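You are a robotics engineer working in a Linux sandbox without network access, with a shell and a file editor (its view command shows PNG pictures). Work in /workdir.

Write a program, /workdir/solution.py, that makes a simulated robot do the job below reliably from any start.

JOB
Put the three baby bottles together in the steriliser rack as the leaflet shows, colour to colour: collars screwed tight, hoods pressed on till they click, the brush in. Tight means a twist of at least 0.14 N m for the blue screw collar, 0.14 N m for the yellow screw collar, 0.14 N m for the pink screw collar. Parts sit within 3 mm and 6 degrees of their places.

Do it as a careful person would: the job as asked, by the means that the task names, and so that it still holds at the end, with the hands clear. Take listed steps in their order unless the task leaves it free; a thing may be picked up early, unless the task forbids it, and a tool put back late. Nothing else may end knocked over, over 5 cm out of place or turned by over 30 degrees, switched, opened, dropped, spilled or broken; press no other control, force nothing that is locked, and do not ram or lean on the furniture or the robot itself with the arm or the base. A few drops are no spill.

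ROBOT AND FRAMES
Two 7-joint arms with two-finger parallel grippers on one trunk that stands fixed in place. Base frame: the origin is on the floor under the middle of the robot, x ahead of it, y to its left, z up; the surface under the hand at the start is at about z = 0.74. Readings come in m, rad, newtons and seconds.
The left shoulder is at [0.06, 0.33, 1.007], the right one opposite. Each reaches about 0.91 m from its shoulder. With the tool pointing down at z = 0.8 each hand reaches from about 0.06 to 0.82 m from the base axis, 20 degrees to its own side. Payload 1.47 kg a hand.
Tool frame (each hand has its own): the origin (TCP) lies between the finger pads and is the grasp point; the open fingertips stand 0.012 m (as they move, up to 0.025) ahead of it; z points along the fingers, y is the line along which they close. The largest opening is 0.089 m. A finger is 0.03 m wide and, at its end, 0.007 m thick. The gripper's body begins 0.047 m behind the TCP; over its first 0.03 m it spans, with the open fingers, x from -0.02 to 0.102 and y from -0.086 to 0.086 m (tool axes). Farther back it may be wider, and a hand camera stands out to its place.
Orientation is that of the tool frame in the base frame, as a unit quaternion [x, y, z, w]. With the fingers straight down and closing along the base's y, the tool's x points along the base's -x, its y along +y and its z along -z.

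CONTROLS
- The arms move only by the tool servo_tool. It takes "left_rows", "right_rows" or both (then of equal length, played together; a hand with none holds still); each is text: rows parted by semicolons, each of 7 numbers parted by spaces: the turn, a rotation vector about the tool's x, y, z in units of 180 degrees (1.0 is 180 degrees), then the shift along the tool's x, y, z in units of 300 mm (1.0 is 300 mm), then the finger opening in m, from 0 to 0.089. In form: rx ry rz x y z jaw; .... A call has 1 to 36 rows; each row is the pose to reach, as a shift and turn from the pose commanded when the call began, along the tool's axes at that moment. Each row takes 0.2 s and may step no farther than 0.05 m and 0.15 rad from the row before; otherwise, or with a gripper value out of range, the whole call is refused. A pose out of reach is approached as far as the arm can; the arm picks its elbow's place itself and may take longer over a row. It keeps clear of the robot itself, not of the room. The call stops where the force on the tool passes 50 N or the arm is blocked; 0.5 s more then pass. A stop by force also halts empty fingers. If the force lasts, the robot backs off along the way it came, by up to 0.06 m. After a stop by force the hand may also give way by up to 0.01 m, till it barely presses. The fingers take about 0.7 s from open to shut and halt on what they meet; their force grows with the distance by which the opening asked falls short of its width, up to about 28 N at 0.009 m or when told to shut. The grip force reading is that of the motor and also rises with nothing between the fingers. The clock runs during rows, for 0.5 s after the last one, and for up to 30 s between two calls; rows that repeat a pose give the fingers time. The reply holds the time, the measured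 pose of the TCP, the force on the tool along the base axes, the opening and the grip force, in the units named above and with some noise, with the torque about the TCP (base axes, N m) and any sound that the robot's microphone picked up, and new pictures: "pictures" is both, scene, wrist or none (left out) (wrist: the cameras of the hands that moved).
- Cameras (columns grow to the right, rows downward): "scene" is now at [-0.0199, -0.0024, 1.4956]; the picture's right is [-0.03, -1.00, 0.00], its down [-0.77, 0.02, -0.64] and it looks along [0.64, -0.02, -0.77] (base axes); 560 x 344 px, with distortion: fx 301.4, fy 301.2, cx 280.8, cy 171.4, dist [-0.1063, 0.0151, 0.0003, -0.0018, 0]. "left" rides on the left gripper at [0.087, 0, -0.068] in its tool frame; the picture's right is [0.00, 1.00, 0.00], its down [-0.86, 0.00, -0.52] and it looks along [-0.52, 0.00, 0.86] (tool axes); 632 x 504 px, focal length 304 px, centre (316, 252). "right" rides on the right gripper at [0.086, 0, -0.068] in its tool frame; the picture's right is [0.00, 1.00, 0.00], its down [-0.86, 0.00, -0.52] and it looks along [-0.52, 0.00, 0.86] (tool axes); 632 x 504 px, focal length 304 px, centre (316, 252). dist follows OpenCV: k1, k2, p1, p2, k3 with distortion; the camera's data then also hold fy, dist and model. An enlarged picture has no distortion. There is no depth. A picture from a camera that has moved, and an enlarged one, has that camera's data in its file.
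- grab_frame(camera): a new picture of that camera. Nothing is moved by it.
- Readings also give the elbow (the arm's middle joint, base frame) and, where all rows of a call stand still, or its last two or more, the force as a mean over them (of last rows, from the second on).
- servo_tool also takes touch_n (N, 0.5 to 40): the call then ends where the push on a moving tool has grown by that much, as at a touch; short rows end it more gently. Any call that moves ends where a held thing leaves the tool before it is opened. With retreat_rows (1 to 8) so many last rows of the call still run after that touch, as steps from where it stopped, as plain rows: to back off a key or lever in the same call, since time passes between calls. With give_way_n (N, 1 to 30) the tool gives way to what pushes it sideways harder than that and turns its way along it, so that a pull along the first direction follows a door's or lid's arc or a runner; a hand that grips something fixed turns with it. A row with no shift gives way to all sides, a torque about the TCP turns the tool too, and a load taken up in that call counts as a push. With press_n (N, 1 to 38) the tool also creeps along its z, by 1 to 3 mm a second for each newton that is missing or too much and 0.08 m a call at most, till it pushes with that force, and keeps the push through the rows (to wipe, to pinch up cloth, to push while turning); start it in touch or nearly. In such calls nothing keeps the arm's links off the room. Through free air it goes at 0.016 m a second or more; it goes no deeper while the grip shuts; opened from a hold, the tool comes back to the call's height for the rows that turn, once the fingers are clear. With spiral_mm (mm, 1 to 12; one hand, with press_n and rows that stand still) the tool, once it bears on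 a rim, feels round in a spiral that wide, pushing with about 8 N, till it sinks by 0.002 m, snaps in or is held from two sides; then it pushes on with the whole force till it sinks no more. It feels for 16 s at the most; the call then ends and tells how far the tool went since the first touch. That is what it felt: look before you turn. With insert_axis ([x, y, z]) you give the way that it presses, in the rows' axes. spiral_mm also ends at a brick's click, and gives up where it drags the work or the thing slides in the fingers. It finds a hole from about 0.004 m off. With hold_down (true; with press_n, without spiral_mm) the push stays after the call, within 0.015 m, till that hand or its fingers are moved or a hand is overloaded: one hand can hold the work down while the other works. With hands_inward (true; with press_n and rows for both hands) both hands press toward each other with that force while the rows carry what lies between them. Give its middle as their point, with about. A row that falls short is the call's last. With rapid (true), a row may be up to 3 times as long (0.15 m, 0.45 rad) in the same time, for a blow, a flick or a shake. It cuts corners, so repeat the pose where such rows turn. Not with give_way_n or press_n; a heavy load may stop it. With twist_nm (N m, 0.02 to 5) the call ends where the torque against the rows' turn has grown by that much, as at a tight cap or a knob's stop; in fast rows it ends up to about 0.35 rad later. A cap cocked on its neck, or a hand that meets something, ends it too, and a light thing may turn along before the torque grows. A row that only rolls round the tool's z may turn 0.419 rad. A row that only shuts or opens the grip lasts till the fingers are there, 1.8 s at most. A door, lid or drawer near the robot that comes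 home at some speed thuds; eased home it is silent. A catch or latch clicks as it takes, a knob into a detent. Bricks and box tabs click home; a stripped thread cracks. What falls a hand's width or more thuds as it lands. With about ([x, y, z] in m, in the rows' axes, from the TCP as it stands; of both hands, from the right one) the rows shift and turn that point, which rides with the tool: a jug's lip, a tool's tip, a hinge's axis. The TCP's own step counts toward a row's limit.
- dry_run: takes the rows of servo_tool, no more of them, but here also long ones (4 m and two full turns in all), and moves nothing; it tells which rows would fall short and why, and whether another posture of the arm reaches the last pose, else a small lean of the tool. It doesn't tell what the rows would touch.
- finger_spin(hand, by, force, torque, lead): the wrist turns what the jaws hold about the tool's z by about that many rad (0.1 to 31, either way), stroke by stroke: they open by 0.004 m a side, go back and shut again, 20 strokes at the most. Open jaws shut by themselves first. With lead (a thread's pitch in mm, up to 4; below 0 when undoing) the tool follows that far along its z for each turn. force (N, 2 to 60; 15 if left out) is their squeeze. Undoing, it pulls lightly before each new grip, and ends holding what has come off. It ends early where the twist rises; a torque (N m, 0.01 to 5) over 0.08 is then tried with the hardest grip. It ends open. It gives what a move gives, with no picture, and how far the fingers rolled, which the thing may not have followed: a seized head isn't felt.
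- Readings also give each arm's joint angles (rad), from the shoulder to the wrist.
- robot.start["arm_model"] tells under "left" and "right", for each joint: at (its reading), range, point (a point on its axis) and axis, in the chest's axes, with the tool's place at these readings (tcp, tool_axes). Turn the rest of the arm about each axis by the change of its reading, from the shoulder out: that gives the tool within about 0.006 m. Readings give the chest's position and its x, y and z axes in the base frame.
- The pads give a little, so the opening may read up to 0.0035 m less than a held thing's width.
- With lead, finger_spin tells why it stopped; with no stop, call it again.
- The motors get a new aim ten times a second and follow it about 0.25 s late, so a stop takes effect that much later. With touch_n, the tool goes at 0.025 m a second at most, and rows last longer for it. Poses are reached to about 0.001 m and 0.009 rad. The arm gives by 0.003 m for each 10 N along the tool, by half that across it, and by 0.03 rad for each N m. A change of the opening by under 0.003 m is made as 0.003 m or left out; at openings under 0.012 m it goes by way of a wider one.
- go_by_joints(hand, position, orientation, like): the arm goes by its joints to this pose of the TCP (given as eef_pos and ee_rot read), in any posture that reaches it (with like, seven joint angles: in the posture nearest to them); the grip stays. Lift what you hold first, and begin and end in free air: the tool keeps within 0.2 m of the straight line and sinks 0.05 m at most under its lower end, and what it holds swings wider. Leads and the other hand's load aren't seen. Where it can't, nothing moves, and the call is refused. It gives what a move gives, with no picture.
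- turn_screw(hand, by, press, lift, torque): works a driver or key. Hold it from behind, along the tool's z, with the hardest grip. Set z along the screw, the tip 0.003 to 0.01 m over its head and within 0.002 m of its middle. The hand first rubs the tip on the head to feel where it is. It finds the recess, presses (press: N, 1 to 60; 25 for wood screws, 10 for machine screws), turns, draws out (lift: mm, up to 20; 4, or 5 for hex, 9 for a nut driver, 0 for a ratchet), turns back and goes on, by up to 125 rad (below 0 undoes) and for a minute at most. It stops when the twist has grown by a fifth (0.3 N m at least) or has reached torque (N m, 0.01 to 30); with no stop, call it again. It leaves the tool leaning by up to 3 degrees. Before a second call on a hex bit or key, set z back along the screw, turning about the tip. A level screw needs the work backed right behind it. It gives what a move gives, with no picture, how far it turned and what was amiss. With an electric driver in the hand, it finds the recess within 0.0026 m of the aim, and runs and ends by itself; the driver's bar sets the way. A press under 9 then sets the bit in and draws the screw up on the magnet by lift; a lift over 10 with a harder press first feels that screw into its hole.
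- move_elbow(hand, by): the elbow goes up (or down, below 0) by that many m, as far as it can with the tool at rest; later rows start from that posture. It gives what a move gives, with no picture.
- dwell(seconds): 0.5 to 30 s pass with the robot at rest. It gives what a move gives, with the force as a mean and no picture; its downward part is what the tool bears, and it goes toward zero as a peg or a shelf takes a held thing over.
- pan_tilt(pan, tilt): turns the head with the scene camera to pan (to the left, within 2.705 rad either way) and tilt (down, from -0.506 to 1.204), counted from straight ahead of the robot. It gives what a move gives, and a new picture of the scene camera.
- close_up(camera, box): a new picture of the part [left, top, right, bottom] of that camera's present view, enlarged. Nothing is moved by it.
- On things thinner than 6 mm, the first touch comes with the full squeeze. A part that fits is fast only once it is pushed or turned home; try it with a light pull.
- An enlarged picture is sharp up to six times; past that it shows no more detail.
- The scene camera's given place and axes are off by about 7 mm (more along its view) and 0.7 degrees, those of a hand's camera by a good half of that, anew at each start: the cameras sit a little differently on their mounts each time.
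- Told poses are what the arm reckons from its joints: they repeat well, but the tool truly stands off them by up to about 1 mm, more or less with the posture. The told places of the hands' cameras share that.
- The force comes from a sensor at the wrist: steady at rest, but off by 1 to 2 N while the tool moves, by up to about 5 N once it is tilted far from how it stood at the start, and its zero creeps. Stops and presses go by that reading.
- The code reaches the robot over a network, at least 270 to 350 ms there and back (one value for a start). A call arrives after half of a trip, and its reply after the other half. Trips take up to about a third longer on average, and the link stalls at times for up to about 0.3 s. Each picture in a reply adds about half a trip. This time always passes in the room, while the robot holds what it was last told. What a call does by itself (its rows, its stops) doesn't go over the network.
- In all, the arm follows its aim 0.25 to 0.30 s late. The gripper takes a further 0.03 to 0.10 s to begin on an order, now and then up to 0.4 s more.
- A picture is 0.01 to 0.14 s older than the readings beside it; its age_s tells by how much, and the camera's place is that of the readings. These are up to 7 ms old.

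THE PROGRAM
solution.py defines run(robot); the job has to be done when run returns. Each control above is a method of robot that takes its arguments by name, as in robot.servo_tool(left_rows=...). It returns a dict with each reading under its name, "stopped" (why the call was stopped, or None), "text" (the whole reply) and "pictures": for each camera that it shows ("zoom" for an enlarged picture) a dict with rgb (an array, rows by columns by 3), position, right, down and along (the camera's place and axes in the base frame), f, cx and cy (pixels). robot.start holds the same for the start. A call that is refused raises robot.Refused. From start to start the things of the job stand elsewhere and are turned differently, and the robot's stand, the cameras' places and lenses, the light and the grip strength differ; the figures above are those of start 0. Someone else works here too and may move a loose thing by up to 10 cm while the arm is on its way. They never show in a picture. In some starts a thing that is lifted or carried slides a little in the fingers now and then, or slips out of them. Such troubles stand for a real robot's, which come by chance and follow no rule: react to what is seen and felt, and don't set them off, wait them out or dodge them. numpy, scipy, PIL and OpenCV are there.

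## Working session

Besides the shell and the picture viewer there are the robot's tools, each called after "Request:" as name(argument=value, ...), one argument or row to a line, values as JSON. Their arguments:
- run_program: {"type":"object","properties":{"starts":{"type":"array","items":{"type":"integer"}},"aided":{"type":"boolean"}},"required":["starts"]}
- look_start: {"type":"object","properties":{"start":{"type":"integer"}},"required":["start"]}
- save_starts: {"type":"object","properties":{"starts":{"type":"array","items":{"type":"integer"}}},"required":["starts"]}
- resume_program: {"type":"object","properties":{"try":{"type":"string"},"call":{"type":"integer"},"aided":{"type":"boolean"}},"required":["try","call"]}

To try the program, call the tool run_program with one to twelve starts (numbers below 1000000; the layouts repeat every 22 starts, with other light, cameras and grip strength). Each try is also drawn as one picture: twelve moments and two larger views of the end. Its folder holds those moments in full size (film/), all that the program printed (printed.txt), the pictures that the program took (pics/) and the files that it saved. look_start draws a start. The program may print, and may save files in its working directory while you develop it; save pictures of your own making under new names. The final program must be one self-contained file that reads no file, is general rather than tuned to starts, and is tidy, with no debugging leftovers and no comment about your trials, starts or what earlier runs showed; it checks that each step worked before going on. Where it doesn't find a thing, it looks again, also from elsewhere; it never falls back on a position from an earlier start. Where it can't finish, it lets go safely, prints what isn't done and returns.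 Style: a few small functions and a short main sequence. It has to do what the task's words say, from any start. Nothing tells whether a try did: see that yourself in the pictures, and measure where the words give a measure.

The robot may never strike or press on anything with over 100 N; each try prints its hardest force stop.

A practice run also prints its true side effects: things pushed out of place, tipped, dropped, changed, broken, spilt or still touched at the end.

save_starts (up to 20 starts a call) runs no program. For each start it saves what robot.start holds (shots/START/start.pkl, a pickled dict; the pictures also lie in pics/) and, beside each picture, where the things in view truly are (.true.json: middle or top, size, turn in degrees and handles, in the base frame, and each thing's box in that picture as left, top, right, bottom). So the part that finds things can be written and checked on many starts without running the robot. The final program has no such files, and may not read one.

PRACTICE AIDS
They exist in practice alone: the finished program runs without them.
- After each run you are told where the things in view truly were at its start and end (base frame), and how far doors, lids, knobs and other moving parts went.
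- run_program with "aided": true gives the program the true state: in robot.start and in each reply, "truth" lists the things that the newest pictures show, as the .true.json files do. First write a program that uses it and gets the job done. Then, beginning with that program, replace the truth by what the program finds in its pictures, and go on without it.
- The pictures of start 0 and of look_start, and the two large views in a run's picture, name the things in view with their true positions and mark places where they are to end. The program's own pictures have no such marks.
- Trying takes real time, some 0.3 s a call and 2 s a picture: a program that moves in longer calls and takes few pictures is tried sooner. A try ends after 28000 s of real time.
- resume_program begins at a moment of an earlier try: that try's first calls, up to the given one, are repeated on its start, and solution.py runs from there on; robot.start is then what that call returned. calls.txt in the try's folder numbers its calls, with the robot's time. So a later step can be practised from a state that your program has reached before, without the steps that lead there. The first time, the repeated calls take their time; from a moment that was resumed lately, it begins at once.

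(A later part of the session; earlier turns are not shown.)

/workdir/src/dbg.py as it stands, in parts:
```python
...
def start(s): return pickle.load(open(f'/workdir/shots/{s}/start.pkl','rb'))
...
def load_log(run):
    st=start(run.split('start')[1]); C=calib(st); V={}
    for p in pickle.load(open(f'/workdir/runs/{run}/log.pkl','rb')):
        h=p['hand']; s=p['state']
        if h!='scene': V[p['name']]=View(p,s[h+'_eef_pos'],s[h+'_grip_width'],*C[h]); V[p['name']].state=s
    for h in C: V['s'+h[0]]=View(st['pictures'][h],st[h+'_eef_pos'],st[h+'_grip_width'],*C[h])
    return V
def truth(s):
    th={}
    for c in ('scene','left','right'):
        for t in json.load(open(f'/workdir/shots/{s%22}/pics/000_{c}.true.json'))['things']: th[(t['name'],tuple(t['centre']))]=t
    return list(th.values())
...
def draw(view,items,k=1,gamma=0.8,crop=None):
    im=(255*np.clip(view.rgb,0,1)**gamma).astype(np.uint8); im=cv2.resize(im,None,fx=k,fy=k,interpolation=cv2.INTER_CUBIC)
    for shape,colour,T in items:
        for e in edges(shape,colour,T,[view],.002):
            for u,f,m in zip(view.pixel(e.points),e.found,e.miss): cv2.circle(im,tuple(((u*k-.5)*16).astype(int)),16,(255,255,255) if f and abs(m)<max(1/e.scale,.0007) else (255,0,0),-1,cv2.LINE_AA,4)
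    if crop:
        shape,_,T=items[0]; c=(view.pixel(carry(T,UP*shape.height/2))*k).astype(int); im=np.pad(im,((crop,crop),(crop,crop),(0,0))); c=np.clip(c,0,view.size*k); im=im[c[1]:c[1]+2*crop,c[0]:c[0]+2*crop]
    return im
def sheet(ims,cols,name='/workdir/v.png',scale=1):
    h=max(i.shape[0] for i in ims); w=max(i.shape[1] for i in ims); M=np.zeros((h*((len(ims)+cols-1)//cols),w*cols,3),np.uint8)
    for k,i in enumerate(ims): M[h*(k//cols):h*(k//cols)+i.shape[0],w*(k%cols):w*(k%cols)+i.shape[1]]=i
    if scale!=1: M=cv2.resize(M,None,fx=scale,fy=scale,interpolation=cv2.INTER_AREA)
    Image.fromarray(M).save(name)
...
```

```bash
cd /workdir; cat src/b_see.py; cat src/dbg.py; cat src/py
```

```text
# ---------------------------------------------------------------- seeing

def sample(image, pixels):
    u = (pixels - .5).astype(np.float32)
    return cv2.remap(image, u[..., 0], u[..., 1], cv2.INTER_LINEAR, borderMode=cv2.BORDER_CONSTANT)


def peak(gain, offsets):
    """Where the gain peaks along each line, to a fraction of a pixel."""
    near = np.abs(offsets - offsets[gain.argmax(1), None]) < 1.6
    weight = np.maximum(gain - gain.max(1, keepdims=True) / 2, 0) * near + 1e-9
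    return (weight * offsets).sum(1) / weight.sum(1)


def white_balance(rgb):
    """Gains that turn the commonest light colour, the table's, to grey."""
    pixels = rgb[::4, ::4].reshape(-1, 3) + 1.
    pixels = pixels[(pixels.min(1) > 70) & (pixels.max(1) < 250)]
    tints, tint = np.log(pixels[:, ::2] / pixels[:, 1:2]), np.array([.03, -.06])
    for radius in (.25, .12, .06, .04):
        near = np.abs(tints - tint).max(1) < radius
        tint = np.median(tints[near], 0) if near.any() else tint
    return np.exp(-np.array([tint[0], 0, tint[1]], np.float32))


def find_mount(picture, width):
    """The camera's true place on the gripper, from the outline of the open fingers in its picture."""
    def pixel(points, error):
        q = (points - CAMERA[:3, 3] - error[:3]) @ CAMERA[:3, :3] @ turn(error[3:])
        return q[..., :2] / q[..., 2:] * picture['f'] + [picture['cx'], picture['cy']]

    points = np.linspace(FINGER_EDGES[:, :3], FINGER_EDGES[:, 3:], 12).reshape(-1, 3) + Y * width / 2
    along = points + np.tile(FINGER_EDGES[:, 3:] - FINGER_EDGES[:, :3], (12, 1)) * .01
    inside = 0 * points + [.003, width / 2 + .005, -.006]
    points, along, inside = (np.vstack([a, a * [1, -1, 1]]) for a in (points, along, inside))
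    error, grey = np.zeros(6), picture['rgb'].max(2).astype(np.float32)
    u = pixel(points, error)
    n = (pixel(along, error) - u)[:, ::-1] * [1, -1]
    n *= (np.sign(((u - pixel(inside, error)) * n).sum(1)) / norm(n, axis=1))[:, None]
    shifts = np.array(list(itertools.product(np.linspace(-.011, .011, 23), repeat=3)))
    dark, u = cv2.GaussianBlur(np.clip(grey, 35, 75), (0, 0), 2), pixel(points - shifts[:, None], error)
    error[:3] = shifts[(sample(dark, u + 3 * n) - sample(dark, u - 3 * n)).mean(1).argmax()]
    for reach in (6, 4, 4):
        u, offsets = pixel(points, error), np.arange(-reach, reach + .01, .25)
        lines = sample(grey, u[:, None] + n[:, None] * offsets[:, None])
        rise = np.maximum(lines[:, 6:] - lines[:, :-6], 0) * (lines[:, :-6] < 70)
        edge, found = u + n * peak(rise, offsets[3:-3])[:, None], rise.max(1) > 15
        error = least_squares(lambda e: np.r_[((pixel(points, e) - edge) * n).sum(1) * found / .4, e / .004],
                              error, loss='soft_l1', x_scale=.001).x
    return frame(CAMERA[:3, :3] @ turn(error[3:]), CAMERA[:3, 3] + error[:3]) @ LENS


class View:
    """A picture of a hand camera with its colour masks; screens are (pose, boxes) that hide what lies behind them."""

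    def __init__(self, picture, tcp, width, mount, gains):
        axes = np.array([picture['right'], picture['down'], picture['along']]).T
        self.tool = frame(Rotation.from_matrix(axes @ CAMERA[:3, :3].T).as_matrix(), tcp)
        self.axes, self.eye = (self.tool @ mount)[:3, :3], (self.tool @ mount)[:3, 3]
        self.focal, self.centre = picture['f'], np.array([picture['cx'], picture['cy']])
        self.size = np.array(picture['rgb'].shape[1::-1])
        self.screens = [(self.tool, gripper_boxes(width)[:-2])]
        self.rgb = cv2.GaussianBlur(picture['rgb'].astype(np.float32), (0, 0), .7) * gains / 255
        hue, saturation, value = cv2.split(cv2.cvtColor(self.rgb, cv2.COLOR_RGB2HSV))
        hue, saturation = (hue + 60) % 360 - 60, saturation * (saturation * value > .05)
        self.masks = {colour: ((hue > low) & (hue <= high) & (saturation > least)) * np.uint8(255)
                      for colour, (low, high, least) in HUES.items()}
        self.open = np.full(hue.shape, 255, np.uint8)
        for box in self.screens[0][1]:
            hull = cv2.convexHull(self.pixel(carry(self.tool, corners([box]))).astype(np.int32))
            cv2.fillConvexPoly(self.open, hull, 0)

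    def pixel(self, points):
        q = (points - self.eye) @ self.axes
        return q[..., :2] / np.maximum(q[..., 2:], .008) * self.focal + self.centre

    def shows(self, points):
        """Which of the points lie in the picture and before every screen."""
        u = self.pixel(points)
        shown = ((u > 5) & (u < self.size - 5)).all(1)
        for pose, boxes in self.screens:
            eye = carry(inv(pose), self.eye)
            cuts = (boxes - eye) / (carry(inv(pose), points) - eye + 1e-12)[:, None, None]
            enter, leave = cuts.min(2).max(2), cuts.max(2).min(2)
            shown &= ~((enter < leave) & (leave > 0) & (enter < .98)).any(1)
        return shown


def outline(shape, pose, view):
    """The outline of the shape's coloured surface in a view: points, outward normals and lengths in pixels."""
    mesh = carry(pose, shape.mesh)
    u = view.pixel(mesh)
    low, high = (np.clip(c, 0, view.size).astype(int) for c in (u.min((0, 1)) - 4, u.max((0, 1)) + 5))
    front = (((carry(inv(pose), view.eye) - shape.faces) * shape.normals).sum(-1) > 0) & shape.coloured[:, None]
    if (high - low).min() < 6 or not front.any():
        return np.zeros((0, 3)), np.zeros((0, 2)), np.zeros(0)
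    drawn, a = np.zeros((high - low)[::-1], np.uint8), ((u - low - .5) * 16).astype(np.int32)
    b = np.roll(a, -1, 1)
    for quad in np.stack([a[:-1], b[:-1], b[1:], a[1:]], 2)[front]:
        cv2.fillConvexPoly(drawn, quad, 255, cv2.LINE_8, 4)
    rims, flanks = np.diff(front, axis=0, prepend=False, append=False), front != np.roll(front, 1, 1)
    starts, ends = np.vstack([mesh[rims], mesh[:-1][flanks]]), np.vstack([np.roll(mesh, -1, 1)[rims], mesh[1:][flanks]])
    points, n = (starts + ends) / 2, (view.pixel(ends) - view.pixel(starts))[:, ::-1] * [1, -1]
    length = norm(n, axis=1) + 1e-9
    n /= length[:, None]
    side = sample(drawn, view.pixel(points)[:, None] - low + n[:, None] * [[-1.8], [1.8]]) @ [1., -1.]
    keep = (np.abs(side) > 180) & (length > .3) & view.shows(points)
    return points[keep], n[keep] * np.sign(side[keep, None]), length[keep]


Edges = namedtuple('Edges', 'view points normals length miss found scale')


def edges(shape, colour, pose, views, reach):
    """For each view, how far outside the drawn outline the edge of the colour lies (miss), searched within reach."""
    for view in views:
        points, n, length = outline(shape, pose, view)
        if len(points):
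            scale = view.focal / ((points.mean(0) - view.eye) @ view.axes[:, 2])
            span = np.clip(reach * scale, 3, 40)
            offsets = np.arange(-span - 2, span + 2.01, .5)
            lines = view.pixel(points)[:, None] + n[:, None] * offsets[:, None]
            mask, rgb, offsets = sample(view.masks[colour], lines) / 255, sample(view.rgb, lines), offsets[4:-4]
            gain = norm(rgb[:, 5:-3] - rgb[:, 3:-5], axis=2) * np.maximum(mask[:, :-8] - mask[:, 8:], 0)
            gain /= 1 + (offsets / span) ** 2
            yield Edges(view, points, n, length / scale, (peak(gain, offsets) + .28) / scale, gain.max(1) > .012, scale)


FREE = (.01, .01, .01, .3, .3)
STANDING = (.003, .003, .0003, .002, .002)
COARSE, FINE = (.01, .007, .004), (.005, .003, .002, .0015)


def fit(shape, colour, pose, views, doubt=FREE, reaches=FINE):
    """The pose moved so that its outline meets the colour's edges; doubt: its spread along x, y, z and about x, y."""
    prior, total = np.diag(1 / np.square(doubt)), np.zeros(5)
    for reach in reaches:
        middle, axes, rows = carry(pose, UP * shape.height / 2), (pose[:3, :3] / norm(pose[:3, :3], axis=0)).T, []
        for e in edges(shape, colour, pose, views, reach):
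            steps = np.stack([a + 0 * e.points for a in axes] + [np.cross(a, e.points - middle) for a in axes[:2]])
            slopes = ((e.view.pixel(e.points + steps * 1e-4) - e.view.pixel(e.points)) * e.normals).sum(-1) / 1e-4
            rows.append(np.c_[slopes.T / e.scale, e.miss, e.length * e.found / .004, 0 * e.miss + max(.0003, .5 / e.scale)])
        if not rows:
            break
        rows, step = np.vstack(rows), np.zeros(5)
        slopes, (miss, weight, noise) = rows[:, :5], rows[:, 5:].T
        for share in (1, .5, .25):
            w = weight / noise ** 2 / (1 + ((miss - slopes @ step) / np.maximum(noise, reach * share)) ** 2) ** 2
            step = np.linalg.solve(slopes.T * w @ slopes + prior, slopes.T * w @ miss - prior @ total)
        total += step
        pose = frame(turn(step[3:] @ axes[:2]), middle + step[:3] @ axes) @ moved(pose, -middle)
    return pose


def agreement(shape, colour, pose, views):
    """The share of the outline in sight that lies on an edge of the colour."""
    hit = seen = 0.
    for e in edges(shape, colour, pose, views, .002):
        seen += e.length.sum()
        hit += (e.length * e.found / (1 + (e.miss / max(1 / e.scale, .0007)) ** 4)).sum()
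    return hit / (seen + .02)


def votes(views, colour, points):
    """For each point of a grid, the share of the views open to it that show the colour there."""
    hits, seen = 0., 0.
    for view in views:
        u = view.pixel(points)
        hits, seen = hits + sample(view.masks[colour] & view.open, u) / 255, seen + sample(view.open, u) / 255
    return hits / (seen + .5)


def level_grid(z, step):
    x, y = np.meshgrid(np.arange(.2, 1.05, step), np.arange(-.7, .8, step), indexing='ij')
    return np.stack([x, y, z + 0 * x], -1).astype(np.float32)


def spots(views, colour):
    """Places near the table where most views show the colour, the clearest first."""
    share = np.max([cv2.GaussianBlur(votes(views, colour, level_grid(z, .004)), (0, 0), 1.8)
                    for z in np.arange(TABLE + .008, TABLE + .08, .01)], 0)
    tops = (share > .45) & (share == cv2.dilate(share, np.ones((9, 9), np.uint8)))
    return level_grid(0, .004)[tops][np.argsort(-share[tops])]


import json,pickle,time
from PIL import Image
np.set_printoptions(precision=4, suppress=True, linewidth=200)
def start(s): return pickle.load(open(f'/workdir/shots/{s}/start.pkl','rb'))
def calib(st): return {h:(find_mount(st['pictures'][h],st[h+'_grip_width']),white_balance(st['pictures'][h]['rgb'])) for h in('left','right')}
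def load_log(run):
    st=start(run.split('start')[1]); C=calib(st); V={}
    for p in pickle.load(open(f'/workdir/runs/{run}/log.pkl','rb')):
        h=p['hand']; s=p['state']
        if h!='scene': V[p['name']]=View(p,s[h+'_eef_pos'],s[h+'_grip_width'],*C[h]); V[p['name']].state=s
    for h in C: V['s'+h[0]]=View(st['pictures'][h],st[h+'_eef_pos'],st[h+'_grip_width'],*C[h])
    return V
def truth(s):
    th={}
    for c in ('scene','left','right'):
        for t in json.load(open(f'/workdir/shots/{s%22}/pics/000_{c}.true.json'))['things']: th[(t['name'],tuple(t['centre']))]=t
    return list(th.values())
KIND={'bottle':'bottle','collar':'collar','hood':'hood','tube':'vent','teat':'teat','brush':'brush','rack':'rack'}
def kc(t):
    w=t['name'].split(); k=KIND.get(w[-1],'other')
    return k,(w[0] if k in('bottle','collar','hood') else 'orange' if k=='teat' else 'teal')
def draw(view,items,k=1,gamma=0.8,crop=None):
    im=(255*np.clip(view.rgb,0,1)**gamma).astype(np.uint8); im=cv2.resize(im,None,fx=k,fy=k,interpolation=cv2.INTER_CUBIC)
    for shape,colour,T in items:
        for e in edges(shape,colour,T,[view],.002):
            for u,f,m in zip(view.pixel(e.points),e.found,e.miss): cv2.circle(im,tuple(((u*k-.5)*16).astype(int)),16,(255,255,255) if f and abs(m)<max(1/e.scale,.0007) else (255,0,0),-1,cv2.LINE_AA,4)
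    if crop:
        shape,_,T=items[0]; c=(view.pixel(carry(T,UP*shape.height/2))*k).astype(int); im=np.pad(im,((crop,crop),(crop,crop),(0,0))); c=np.clip(c,0,view.size*k); im=im[c[1]:c[1]+2*crop,c[0]:c[0]+2*crop]
    return im
def sheet(ims,cols,name='/workdir/v.png',scale=1):
    h=max(i.shape[0] for i in ims); w=max(i.shape[1] for i in ims); M=np.zeros((h*((len(ims)+cols-1)//cols),w*cols,3),np.uint8)
    for k,i in enumerate(ims): M[h*(k//cols):h*(k//cols)+i.shape[0],w*(k%cols):w*(k%cols)+i.shape[1]]=i
    if scale!=1: M=cv2.resize(M,None,fx=scale,fy=scale,interpolation=cv2.INTER_AREA)
    Image.fromarray(M).save(name)
SURVEYS=[0,1,2,3,5,10,12,13,15,18,19,21]
#!/bin/bash
cd /workdir; cat src/[a-d]_*.py src/dbg.py - > /tmp/run_$$.py; python3 /tmp/run_$$.py; rm /tmp/run_$$.py
```

```bash
cd /workdir; cat dev/kin.py; cat dev/base.py; cat dev/e4.py
```

```text
def skew(a): return np.array([[0,-a[2],a[1]],[a[2],0,-a[0]],[-a[1],a[0],0.]])
class Arm:
    def __init__(s,start,h):
        m=start['arm_model'][h]; c=np.array(start['chest position'])
        s.at=np.array(m['at']); s.lo,s.hi=np.array(m['range']).T
        s.axis=np.array([unit(a) for a in m['axis']]); s.point=np.array(m['point'])+c
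        s.tool=frame(Rot.from_matrix(np.array(m['tool_axes']).T).as_matrix(),np.array(m['tcp'])+c)
        s.side=1 if h=='left' else -1
        s.K=np.array([skew(a) for a in s.axis]); s.K2=s.K@s.K
    def fk(s,q):
        q=np.atleast_2d(q); n=len(q); R=np.tile(np.eye(3),(n,1,1)); t=np.zeros((n,3)); P=np.zeros((n,7,3)); A=np.zeros((n,7,3))
        for j in range(7):
            P[:,j]=R@s.point[j]+t; A[:,j]=R@s.axis[j]
            d=(q[:,j]-s.at[j])[:,None,None]
            R=R@(np.eye(3)+np.sin(d)*s.K[j]+(1-np.cos(d))*s.K2[j]); t=P[:,j]-R@s.point[j]
        T=np.tile(np.eye(4),(n,1,1)); T[:,:3,:3]=R@s.tool[:3,:3]; T[:,:3,3]=R@s.tool[:3,3]+t
        return T,P,A
    def solve(s,G,q,iters=40,pull=0.3):
        q=q.copy()
        for it in range(iters):
            T,P,A=s.fk(q)
            e=np.c_[(G[:,:3,3]-T[:,:3,3])*4,Rot.from_matrix(G[:,:3,:3]@T[:,:3,:3].transpose(0,2,1),).as_rotvec()]
            J=np.concatenate([np.cross(A,T[:,None,:3,3]-P)*4,A],2).transpose(0,2,1)
            Ji=J.transpose(0,2,1)@np.linalg.inv(J@J.transpose(0,2,1)+0.003*np.eye(6))
            z=np.zeros_like(q); z[:,2]=-q[:,2]*pull*(it<iters-8)
            dq=z+(Ji@(e-(J@z[...,None])[...,0])[...,None])[...,0]
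            dq*=np.minimum(1,0.5/np.abs(dq).max(1))[:,None]
            q=np.clip(q+dq,s.lo+0.1,s.hi-0.1)
        return q,np.linalg.norm(e,axis=1)
    def ik(s,G):
        az=np.arctan2(G[1,3]-s.point[0][1],G[0,3]-s.point[0][0])
        seeds=np.array([[-s.side*az,0.2,0,1.8,a,1.2,b] for a in(-1,0,1) for b in(-2,0,2)],float)
        q,e=s.solve(np.tile(G,(len(seeds),1,1)),seeds)
        c=e*1000+np.abs(q[:,2])+0.3*np.abs(q[:,4])+0.3*np.abs(q[:,6]); k=c.argmin()
        return q[k],e[k]
def goj(d,h,G,**k):
    q,e=d.arms[h].ik(G)
    t=d.last['clock']
    try:
        r=d.call('go_by_joints',hand=h,position=G[:3,3].tolist(),orientation=Rot.from_matrix(G[:3,:3]).as_quat().tolist(),like=q.tolist())
    except d.r.Refused as x:
        print('refused',x,q,e); return None
    E=inv(G)@d.T(h); d.cmd[h]=G
    print(f"#{d.n} goj {h} t={r['clock']} dt={r['clock']-t:.1f} real={d.dt:.1f} err={np.round(E[:3,3]*1000,1)} {np.round(np.degrees(Rot.from_matrix(E[:3,:3]).as_rotvec()),2)} dq={np.array(r[h+'_joint angles'])-q} e={e:.4f} {r['stopped']} {d.extra(r)}")
    return r
def campose(target,R,dist):
    C=frame(R,[0,0,0])@CAM
    return frame(R,np.array(target)-C[:3,2]*dist-C[:3,3])
def up(T,dz): return frame(T[:3,:3],T[:3,3]+[0,0,dz])
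def mk(robot):
    d=Dev(robot); st=robot.start if 'arm_model' in robot.start else pickle.load(open('/workdir/shots/0/start.pkl','rb'))
    d.arms={h:Arm(st,h) for h in('left','right')}
    for h in d.jaw: d.jaw[h]=0.089 if d.last[h+'_finger_force']<5 else 0.0
    return d
def say(d,h,r,tag=''):
    print(f"#{d.n} {tag} {h} t={r['clock']} real={d.dt:.1f} p={r[h+'_eef_pos']} q7={r[h+'_joint angles'][6]} F={r[h+'_ft_force']} M={r[h+'_moment']} w={r[h+'_grip_width']} g={r[h+'_finger_force']} stop={r['stopped']} {d.extra(r)}")
def tr(d,key):
    for t in d.last.get('truth',[]):
        if key in t['name']: print('   ',t['name'],t['centre'],'yaw',t['yaw'],'tilt',t['tilt'])
def roll(d,h,ang,step=.3,jaw=None,dz=0,hold=0,**k):
    if jaw is not None: d.jaw[h]=jaw
    n=max(1,int(np.ceil(abs(ang)/step)))
    rows=['0 0 %.6f 0 0 %.6f %.4f'%(ang*(i+1)/n/np.pi,dz*(i+1)/n/.3,d.jaw[h]) for i in range(n)]; rows+=rows[-1:]*hold
    r=d.call('servo_tool',**{h+'_rows':';'.join(rows)},**k); d.cmd[h]=d.T(h)
    print(f"#{d.n} roll {ang} t={r['clock']} real={d.dt:.1f} p={r[h+'_eef_pos']} q7={r[h+'_joint angles'][6]} F={r[h+'_ft_force']} M={r[h+'_moment']} w={r[h+'_grip_width']} {d.extra(r)[:200]}")
    return r
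def ys(d,col='yellow'):
    print('     ',[(t['name'].split()[-1],t['centre'],t['yaw'],t['tilt']) for t in d.last.get('truth',[]) if (col in t['name'] and t['centre'][2]>.8) or 'rack' in t['name']])
def scan(d,h,P,offs,lift,depth=.003,n=3):
    out=[]
    for o in offs:
        Q=frame(P[:3,:3],P[:3,3]+[o[0]/1000,o[1]/1000,0])
        d.move(h,up(d.cmd[h],max(0,P[2,3]+lift-d.cmd[h][2,3])),up(Q,lift),quiet=True)
        r=d.move(h,up(Q,-depth),touch_n=n,quiet=True); e=(np.array(r[h+'_eef_pos'])-P[:3,3])*1000
        print(o,np.round(e,1),r[h+'_ft_force'],r[h+'_grip_width'],bool(r['stopped']))
def spiral(d,h,P,offs,lift,mm=3,n=8):
    for o in offs:
        Q=frame(P[:3,:3],P[:3,3]+[o[0]/1000,o[1]/1000,0])
        d.move(h,up(d.cmd[h],max(0,P[2,3]+lift-d.cmd[h][2,3])),up(Q,lift),quiet=True)
        r=d.move(h,up(Q,-.003),touch_n=5,quiet=True); e=(np.array(r[h+'_eef_pos'])-P[:3,3])*1000; t=r['clock']
        print(o,np.round(e,1),r[h+'_ft_force'],bool(r['stopped']))
        if e[2]<2: continue
        r=d.call('servo_tool',**{h+'_rows':'0 0 0 0 0 0 0'},press_n=n,spiral_mm=mm,insert_axis=list(-d.T(h)[2,:3])); d.cmd[h]=d.T(h); e=(np.array(r[h+'_eef_pos'])-P[:3,3])*1000
        print('   spiral',np.round(e,1),r[h+'_ft_force'],r[h+'_moment'],round(r['clock']-t,1),d.extra(r)[-230:]); ys(d)
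def twist(d,h,P,offs,lift,dz=.0015,amp=.2,n=8,start=.016):
    for o in offs:
        Q=frame(P[:3,:3],P[:3,3]+[o[0]/1000,o[1]/1000,0])
        d.move(h,up(d.cmd[h],max(0,P[2,3]+lift-d.cmd[h][2,3])),up(Q,lift),up(Q,start),quiet=True); t=d.last['clock']
        G=[frame(rv([0,0,amp*[.5,1,.5,0,-.5,-1,-.5,0][i%8]])@Q[:3,:3],Q[:3,3]+[0,0,z]) for i,z in enumerate(np.arange(start-dz,-.004,-dz))]
        r=d.move(h,*G,touch_n=n,quiet=True,rstep=.151); e=(np.array(r[h+'_eef_pos'])-P[:3,3])*1000
        print(o,np.round(e,1),r[h+'_ft_force'],bool(r['stopped']),round(r['clock']-t,1)); ys(d)
        print('     ',[(t['name'].split()[-1],t['centre']) for t in d.last.get('truth',[]) if t['centre'][2]>.81 and 'yellow' not in t['name']])
import numpy as np, time, pickle
from PIL import Image
from scipy.spatial.transform import Rotation as Rot
np.set_printoptions(precision=4, suppress=True, linewidth=200)
def unit(v): v=np.asarray(v,float); return v/np.linalg.norm(v)
def frame(R,p):
    T=np.eye(4); T[:3,:3]=R; T[:3,3]=p; return T
def inv(T): return frame(T[:3,:3].T,-T[:3,:3].T@T[:3,3])
def rv(v): return Rot.from_rotvec(v).as_matrix()
DOWN=np.diag([-1.,1,-1])
def ori(yaw=0,pitch=0,roll=0):
    # yaw about base z, pitch: tool leans outward (+x) , roll about tool z ; degrees
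    return rv([0,0,np.radians(yaw)])@rv([0,-np.radians(pitch),0])@DOWN@rv([0,0,np.radians(roll)])
CAMR=np.array([[0,1,0],[-0.8555,0,-0.5178],[-0.5178,0,0.8555]]).T
CAM=frame(CAMR,[0.0865,0,-0.068])
class Dev:
    def __init__(s,robot):
        s.r=robot; s.last=robot.start; s.jaw={h:0.089 for h in('left','right')}; s.log=[]; s.t0=time.time(); s.n=0; s.cmd={h:s.T(h) for h in s.jaw}
    def T(s,h): return frame(Rot.from_quat(s.last[h+'_ee_rot']).as_matrix(),s.last[h+'_eef_pos'])
    def call(s,name,**k):
        t=time.time(); r=getattr(s.r,name)(**k); s.n+=1
        if 'left_eef_pos' in r: s.last=r
        s.dt=time.time()-t
        if 'hand' in k: s.cmd[k['hand']]=s.T(k['hand'])
        return r
    def rows(s,h,goals,jaw=None,step=0.045,rstep=0.14,hold=0):
        if jaw is not None: s.jaw[h]=jaw
        T0=s.cmd[h]; out=[]; A=T0
        for G in goals:
            w=Rot.from_matrix(A[:3,:3].T@G[:3,:3]).as_rotvec(); d=G[:3,3]-A[:3,3]
            n=int(max(1,np.ceil(max(np.linalg.norm(d)/step,np.linalg.norm(w)/rstep))))
            for i in range(1,n+1): out.append(frame(A[:3,:3]@rv(w*i/n),A[:3,3]+d*i/n))
            A=G
        return out+[A]*hold
    def text(s,h,L):
        T0=s.cmd[h]
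        return ';'.join(' '.join('%.6f'%v for v in [*Rot.from_matrix((inv(T0)@P)[:3,:3]).as_rotvec()/np.pi,*(inv(T0)@P)[:3,3]/0.3,s.jaw[h]]) for P in L)
    def move(s,h,*goals,jaw=None,step=0.045,rstep=0.14,hold=0,quiet=False,**k):
        L=s.rows(h,goals,jaw,step,rstep,hold)
        while L:
            n=len(L) if len(L)<=36 and Rot.from_matrix((inv(s.T(h))@L[-1])[:3,:3]).magnitude()<3 else 18
            r=s.call('servo_tool',**{h+'_rows':s.text(h,L[:n])},**k)
            s.cmd[h]=s.T(h) if r['stopped'] or 'press_n' in k or 'give_way_n' in k or 'reach' in r['text'] else L[n-1]; L=L[n:]
            if r['stopped']: break
        E=inv(goals[-1])@s.T(h)
        if not quiet: print(f"#{s.n} {h} t={r['clock']} real={s.dt:.1f} p={r[h+'_eef_pos']} err={np.round(E[:3,3]*1000,1)} {np.round(np.degrees(Rot.from_matrix(E[:3,:3]).as_rotvec()),2)} F={r[h+'_ft_force']} M={r[h+'_moment']} w={r[h+'_grip_width']} g={r[h+'_finger_force']} stop={bool(r['stopped'])} {s.extra(r)[:300]}")
        return r
    def extra(s,r):
        return ' | '.join(l for l in r['text'].split('\n') if 'joints allow' not in l and not l.startswith(('left_','right_','clock','chest','head')))
    def shot(s,h,name,box=None):
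        r=s.call('close_up',camera=h,box=[int(b) for b in box]) if box is not None else s.call('grab_frame',camera=h)
        p=dict(r['pictures']['zoom' if box is not None else h]); p['name']=name; p['hand']=h
        p['state']={k:v for k,v in s.last.items() if k not in('pictures','text')}
        p['truth']=r.get('truth')
        s.log.append(p); Image.fromarray(p['rgb']).save(name+'.png'); return p
    def done(s):
        pickle.dump(s.log,open('log.pkl','wb')); print('real',time.time()-s.t0)
    def look(s,h,target,R,dist,**k):
        C=frame(R,[0,0,0])@CAM
        p=np.array(target)-C[:3,2]*dist-C[:3,3]
        return s.move(h,frame(R,p),**k)
    def zoomat(s,h,name,P,size):
        C=s.T(h)@CAM; q=(inv(C)@np.r_[P,1])[:3]; u=316+304*q[0]/q[2]; v=252+304*q[1]/q[2]; a=size/2*304/q[2]
        return s.shot(h,name,[max(0,u-a*1.254),max(0,v-a),min(632,u+a*1.254),min(504,v+a)])
def both(d,GL,GR,name):
    L=d.rows('left',[GL]); R=d.rows('right',[GR]); n=max(len(L),len(R))+1
    L+=[GL]*(n-len(L)); R+=[GR]*(n-len(R))
    r=d.call('servo_tool',left_rows=d.text('left',L),right_rows=d.text('right',R),pictures='wrist')
    if r['stopped'] or 'reach' in r['text']: print(name,r['stopped'],d.extra(r))
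    for h in('left','right'):
        p=dict(r['pictures'][h]); p['name']=name+h[0]; p['hand']=h; p['state']={k:v for k,v in r.items() if k not in('pictures','text')}; d.log.append(p)
    return r
def run(robot):
    d=mk(robot)
    both(d,frame(ori(90),[0.55,0.24,1.03]),frame(ori(-90),[0.55,-0.14,1.03]),'a')
    both(d,frame(ori(0,30,-179),[0.62,0.45,1.0]),frame(ori(0,30,179),[0.58,-0.06,1.0]),'b')
    both(d,frame(ori(0,30,180),[0.60,0.18,1.0]),frame(ori(0,30,180),[0.63,-0.34,1.0]),'c')
    r=both(d,frame(ori(0,10,180),[0.46,0.36,1.0]),frame(ori(0,10,180),[0.46,-0.24,1.0]),'d')
    pickle.dump(d.log,open('log.pkl','wb')); print(r['left_joint angles'],r['right_joint angles'],time.time()-d.t0)
```

View /workdir/start0/pics/000_scene.png

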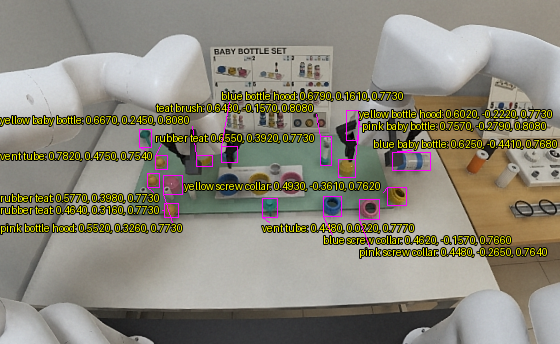

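```bash
cd /workdir; src/py <<'E'
V=load_log('008_start3')
sheet([draw(v,[]) for v in V.values()],4,scale=.7)
for t in truth(3): print({k:v for k,v in t.items() if k!='box'})
E
```

```text
{'name': 'blue baby bottle', 'centre': [0.741, -0.156, 0.808], 'size': [0.055, 0.055, 0.112], 'yaw': 77.0, 'tilt': 0, 'foot_top_z': [0.752, 0.864]}
{'name': 'vent tube', 'centre': [0.539, 0.443, 0.759], 'size': [0.041, 0.041, 0.075], 'yaw': -166.0, 'tilt': 86, 'foot_top_z': [0.728, 0.789]}
{'name': 'rubber teat', 'centre': [0.638, 0.422, 0.773], 'size': [0.04, 0.04, 0.042], 'yaw': -146.0, 'tilt': 0, 'foot_top_z': [0.752, 0.794]}
{'name': 'yellow baby bottle', 'centre': [0.603, 0.336, 0.808], 'size': [0.055, 0.055, 0.112], 'yaw': -108.0, 'tilt': 0, 'foot_top_z': [0.752, 0.864]}
{'name': 'vent tube', 'centre': [0.549, 0.256, 0.766], 'size': [0.041, 0.041, 0.075], 'yaw': 152.0, 'tilt': 74, 'foot_top_z': [0.732, 0.799]}
{'name': 'rubber teat', 'centre': [0.464, 0.214, 0.773], 'size': [0.04, 0.04, 0.042], 'yaw': 76.0, 'tilt': 0, 'foot_top_z': [0.752, 0.794]}
{'name': 'pink baby bottle', 'centre': [0.751, -0.275, 0.808], 'size': [0.055, 0.055, 0.112], 'yaw': 178.0, 'tilt': 0, 'foot_top_z': [0.752, 0.864]}
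{'name': 'vent tube', 'centre': [0.466, 0.123, 0.759], 'size': [0.041, 0.041, 0.075], 'yaw': -72.0, 'tilt': 86, 'foot_top_z': [0.732, 0.785]}
{'name': 'rubber teat', 'centre': [0.443, 0.032, 0.768], 'size': [0.04, 0.04, 0.042], 'yaw': 138.0, 'tilt': 28, 'foot_top_z': [0.736, 0.799]}
{'name': 'teat brush', 'centre': [0.737, -0.333, 0.808], 'size': [0.028, 0.028, 0.112], 'yaw': 10.0, 'tilt': 0, 'foot_top_z': [0.752, 0.864]}
{'name': 'blue screw collar', 'centre': [0.451, -0.268, 0.765], 'size': [0.052, 0.052, 0.029], 'yaw': 135.0, 'tilt': 27, 'foot_top_z': [0.735, 0.794]}
{'name': 'blue bottle hood', 'centre': [0.693, 0.167, 0.773], 'size': [0.049, 0.049, 0.043], 'yaw': -7.0, 'tilt': 0, 'foot_top_z': [0.752, 0.795]}
{'name': 'yellow screw collar', 'centre': [0.467, -0.136, 0.766], 'size': [0.052, 0.052, 0.029], 'yaw': -54.0, 'tilt': 0, 'foot_top_z': [0.752, 0.781]}
{'name': 'yellow bottle hood', 'centre': [0.745, 0.038, 0.773], 'size': [0.049, 0.049, 0.043], 'yaw': 117.0, 'tilt': 0, 'foot_top_z': [0.752, 0.795]}
{'name': 'pink screw collar', 'centre': [0.621, -0.233, 0.766], 'size': [0.052, 0.052, 0.029], 'yaw': -114.0, 'tilt': 0, 'foot_top_z': [0.752, 0.781]}
{'name': 'pink bottle hood', 'centre': [0.72, 0.371, 0.773], 'size': [0.049, 0.049, 0.043], 'yaw': -10.0, 'tilt': 0, 'foot_top_z': [0.752, 0.795]}
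```

View /workdir/v.png

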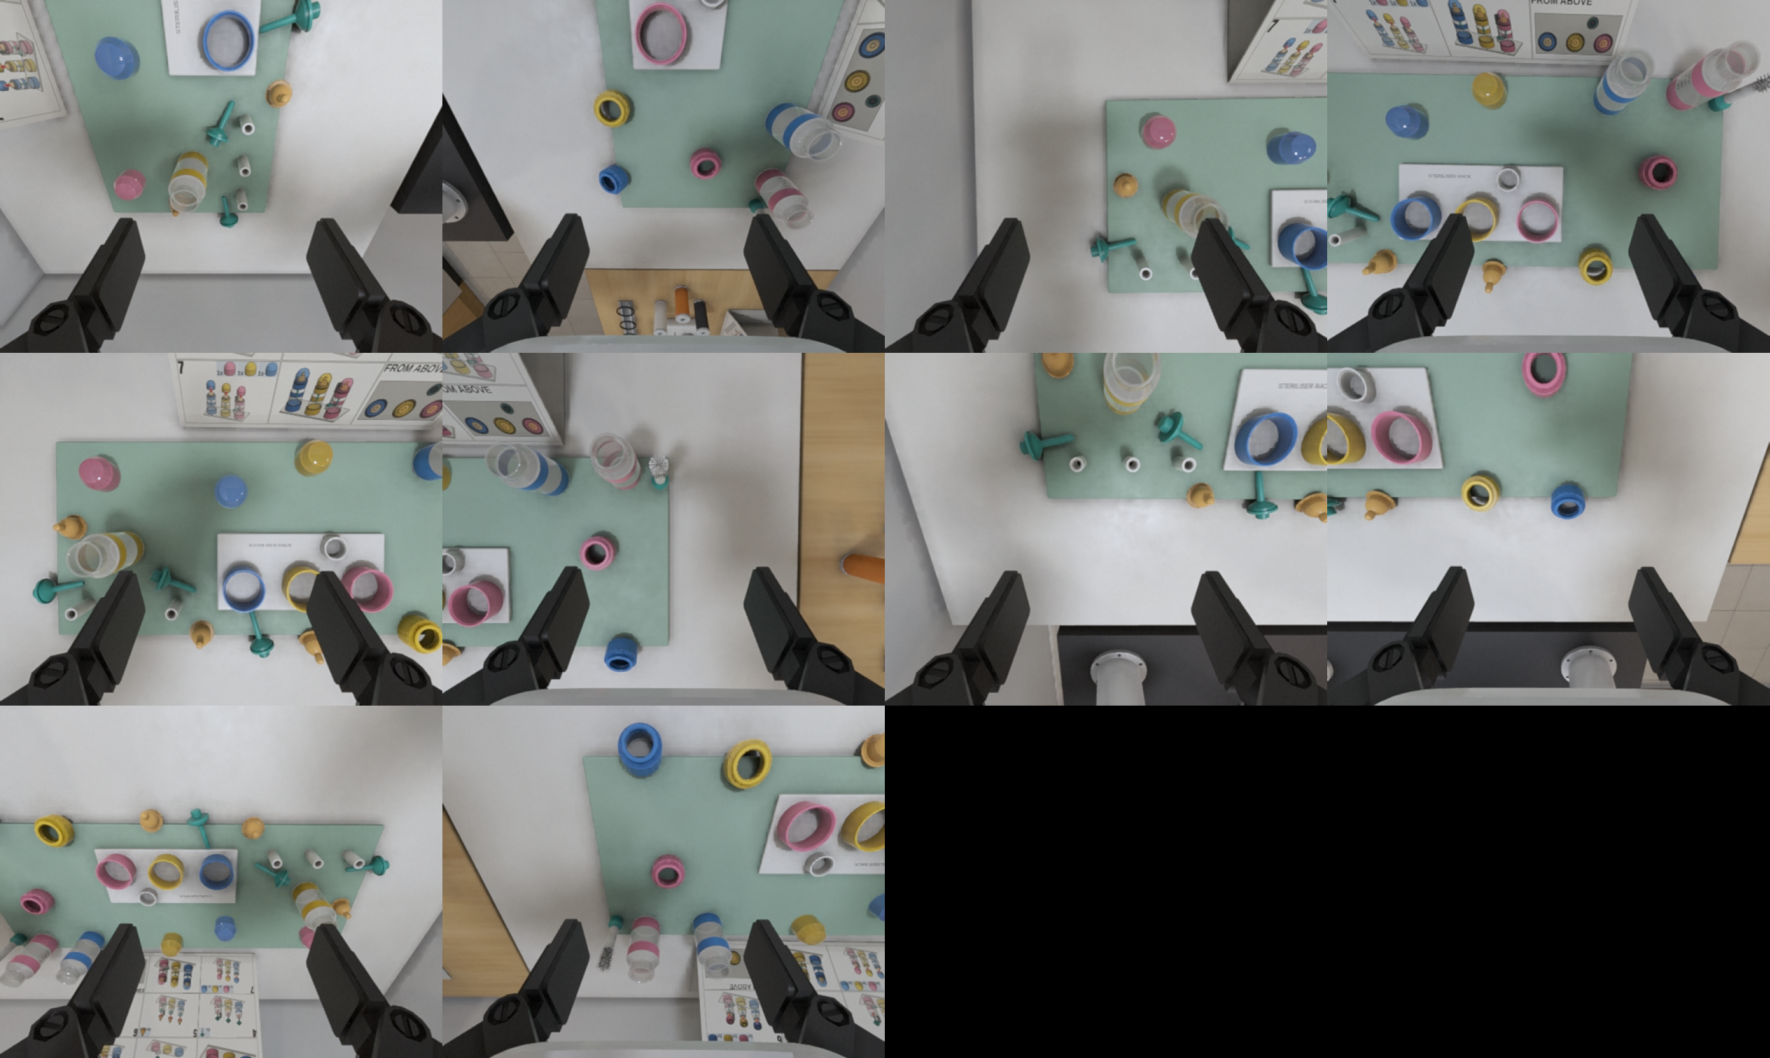

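```bash
cd /workdir; src/py <<'E'
st=start(0); m=st['arm_model']['left']
for k in m: print(k, np.array(m[k]))
print(st['chest position'])
for s in range(22):
    T=truth(s); rack=[t for t in T if 'rack' in t['name']]
    if not rack:
        for s2 in (s+22,):
            try: rack=[t for c in('scene','left','right') for t in json.load(open(f'shots/{s2}/pics/000_{c}.true.json'))['things'] if 'rack' in t['name']]
            except Exception: pass
    r=rack[0]['centre'] if rack else None
    print(s,r,len(T),[(t['name'].split()[-1],t['centre'][:2],t['tilt']) for t in T if t['centre'][0]>.775 and kc(t)[0]!='other'],[t['name'] for t in T if kc(t)[0]=='other'])
E
cat runs/008_start3/printed.txt | tail -5; cat runs/026_start7/calls.txt | tail -5 | cut -c1-300; ls runs/026_start7 runs/008_start3/pics
```

```text
at [ 0.6915 -0.1972 -0.2309  2.1653 -0.0501  1.1696 -2.659 ]
range [[-3.0543  3.0543]
 [-2.0246  2.0595]
 [-3.0543  3.0543]
 [-0.0524  3.1591]
 [-3.0543  3.0543]
 [-1.6581  3.1067]
 [-3.0543  3.0543]]
point [[0.06   0.33   0.    ]
 [0.06   0.33   0.    ]
 [0.0158 0.3666 0.2873]
 [0.062  0.3439 0.2973]
 [0.3696 0.1865 0.2346]
 [0.3696 0.1865 0.2346]
 [0.4369 0.1512 0.1375]]
axis [[ 0.      0.     -1.    ]
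 [ 0.6377  0.7703  0.    ]
 [ 0.1509 -0.1249 -0.9806]
 [ 0.4479  0.893  -0.0448]
 [-0.8146  0.4283  0.3912]
 [ 0.4658  0.8849  0.0012]
 [ 0.     -0.0014  1.    ]]
slides [False False False False False False False]
tcp [ 0.4369  0.1514 -0.0123]
tool_axes [[-1.      0.002   0.    ]
 [ 0.002   1.      0.0014]
 [ 0.      0.0014 -1.    ]]
[0.0, -0.0, 1.0071]
0 None 16 [('tube', [0.782, 0.475], 74)] []
1 None 16 [('teat', [0.793, 0.352], 30), ('brush', [0.823, -0.209], 0)] []
2 None 16 [('hood', [0.789, 0.356], 28)] []
3 None 16 [] []
4 None 16 [] []
5 None 16 [('bottle', [0.82, -0.32], 0)] []
6 None 16 [] []
7 None 16 [] []
8 [0.615, 0.003, 0.77] 16 [('brush', [0.822, -0.241], 0), ('hood', [0.789, 0.158], 0), ('collar', [0.784, -0.023], 0)] []
9 [0.565, 0.153, 0.77] 16 [] []
10 None 16 [('bottle', [0.875, -0.226], 90)] []
11 None 16 [('teat', [0.776, 0.403], 0)] []
12 None 16 [] []
13 [0.565, 0.003, 0.77] 16 [('teat', [0.791, 0.376], 37), ('bottle', [0.861, -0.3], 90)] []
14 None 16 [('teat', [0.794, 0.489], 28)] []
15 [0.565, 0.153, 0.77] 16 [] []
16 None 16 [('teat', [0.798, 0.401], 22)] []
17 None 16 [] []
18 None 16 [('bottle', [0.806, -0.121], 0)] []
19 None 16 [('bottle', [0.814, -0.209], 0)] []
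20 [0.565, 0.053, 0.77] 16 [] []
21 None 16 [('hood', [0.776, 0.236], 0)] []
[0.375, -0.422, -0.405, 2.372, -0.188, 0.99, 0.079] [-0.517, -0.454, 0.668, 2.335, 0.297, 1.012, -0.014] 10.191048622131348
122 215.9 s servo_tool
123 217.1 s servo_tool
124 218.4 s servo_tool
125 219.6 s servo_tool
126 220.9 s servo_tool
runs/008_start3/pics:
000_left.json
000_left.png
000_right.json
000_right.png
000_scene.json
000_scene.png
001_left.json
001_left.png
001_right.json
001_right.png
002_left.json
002_left.png
002_right.json
002_right.png
004_left.json
004_left.png
004_right.json
004_right.png
005_left.json
005_left.png
005_right.json
005_right.png

runs/026_start7:
calls.txt
film
film.png
printed.txt
solution.py
```

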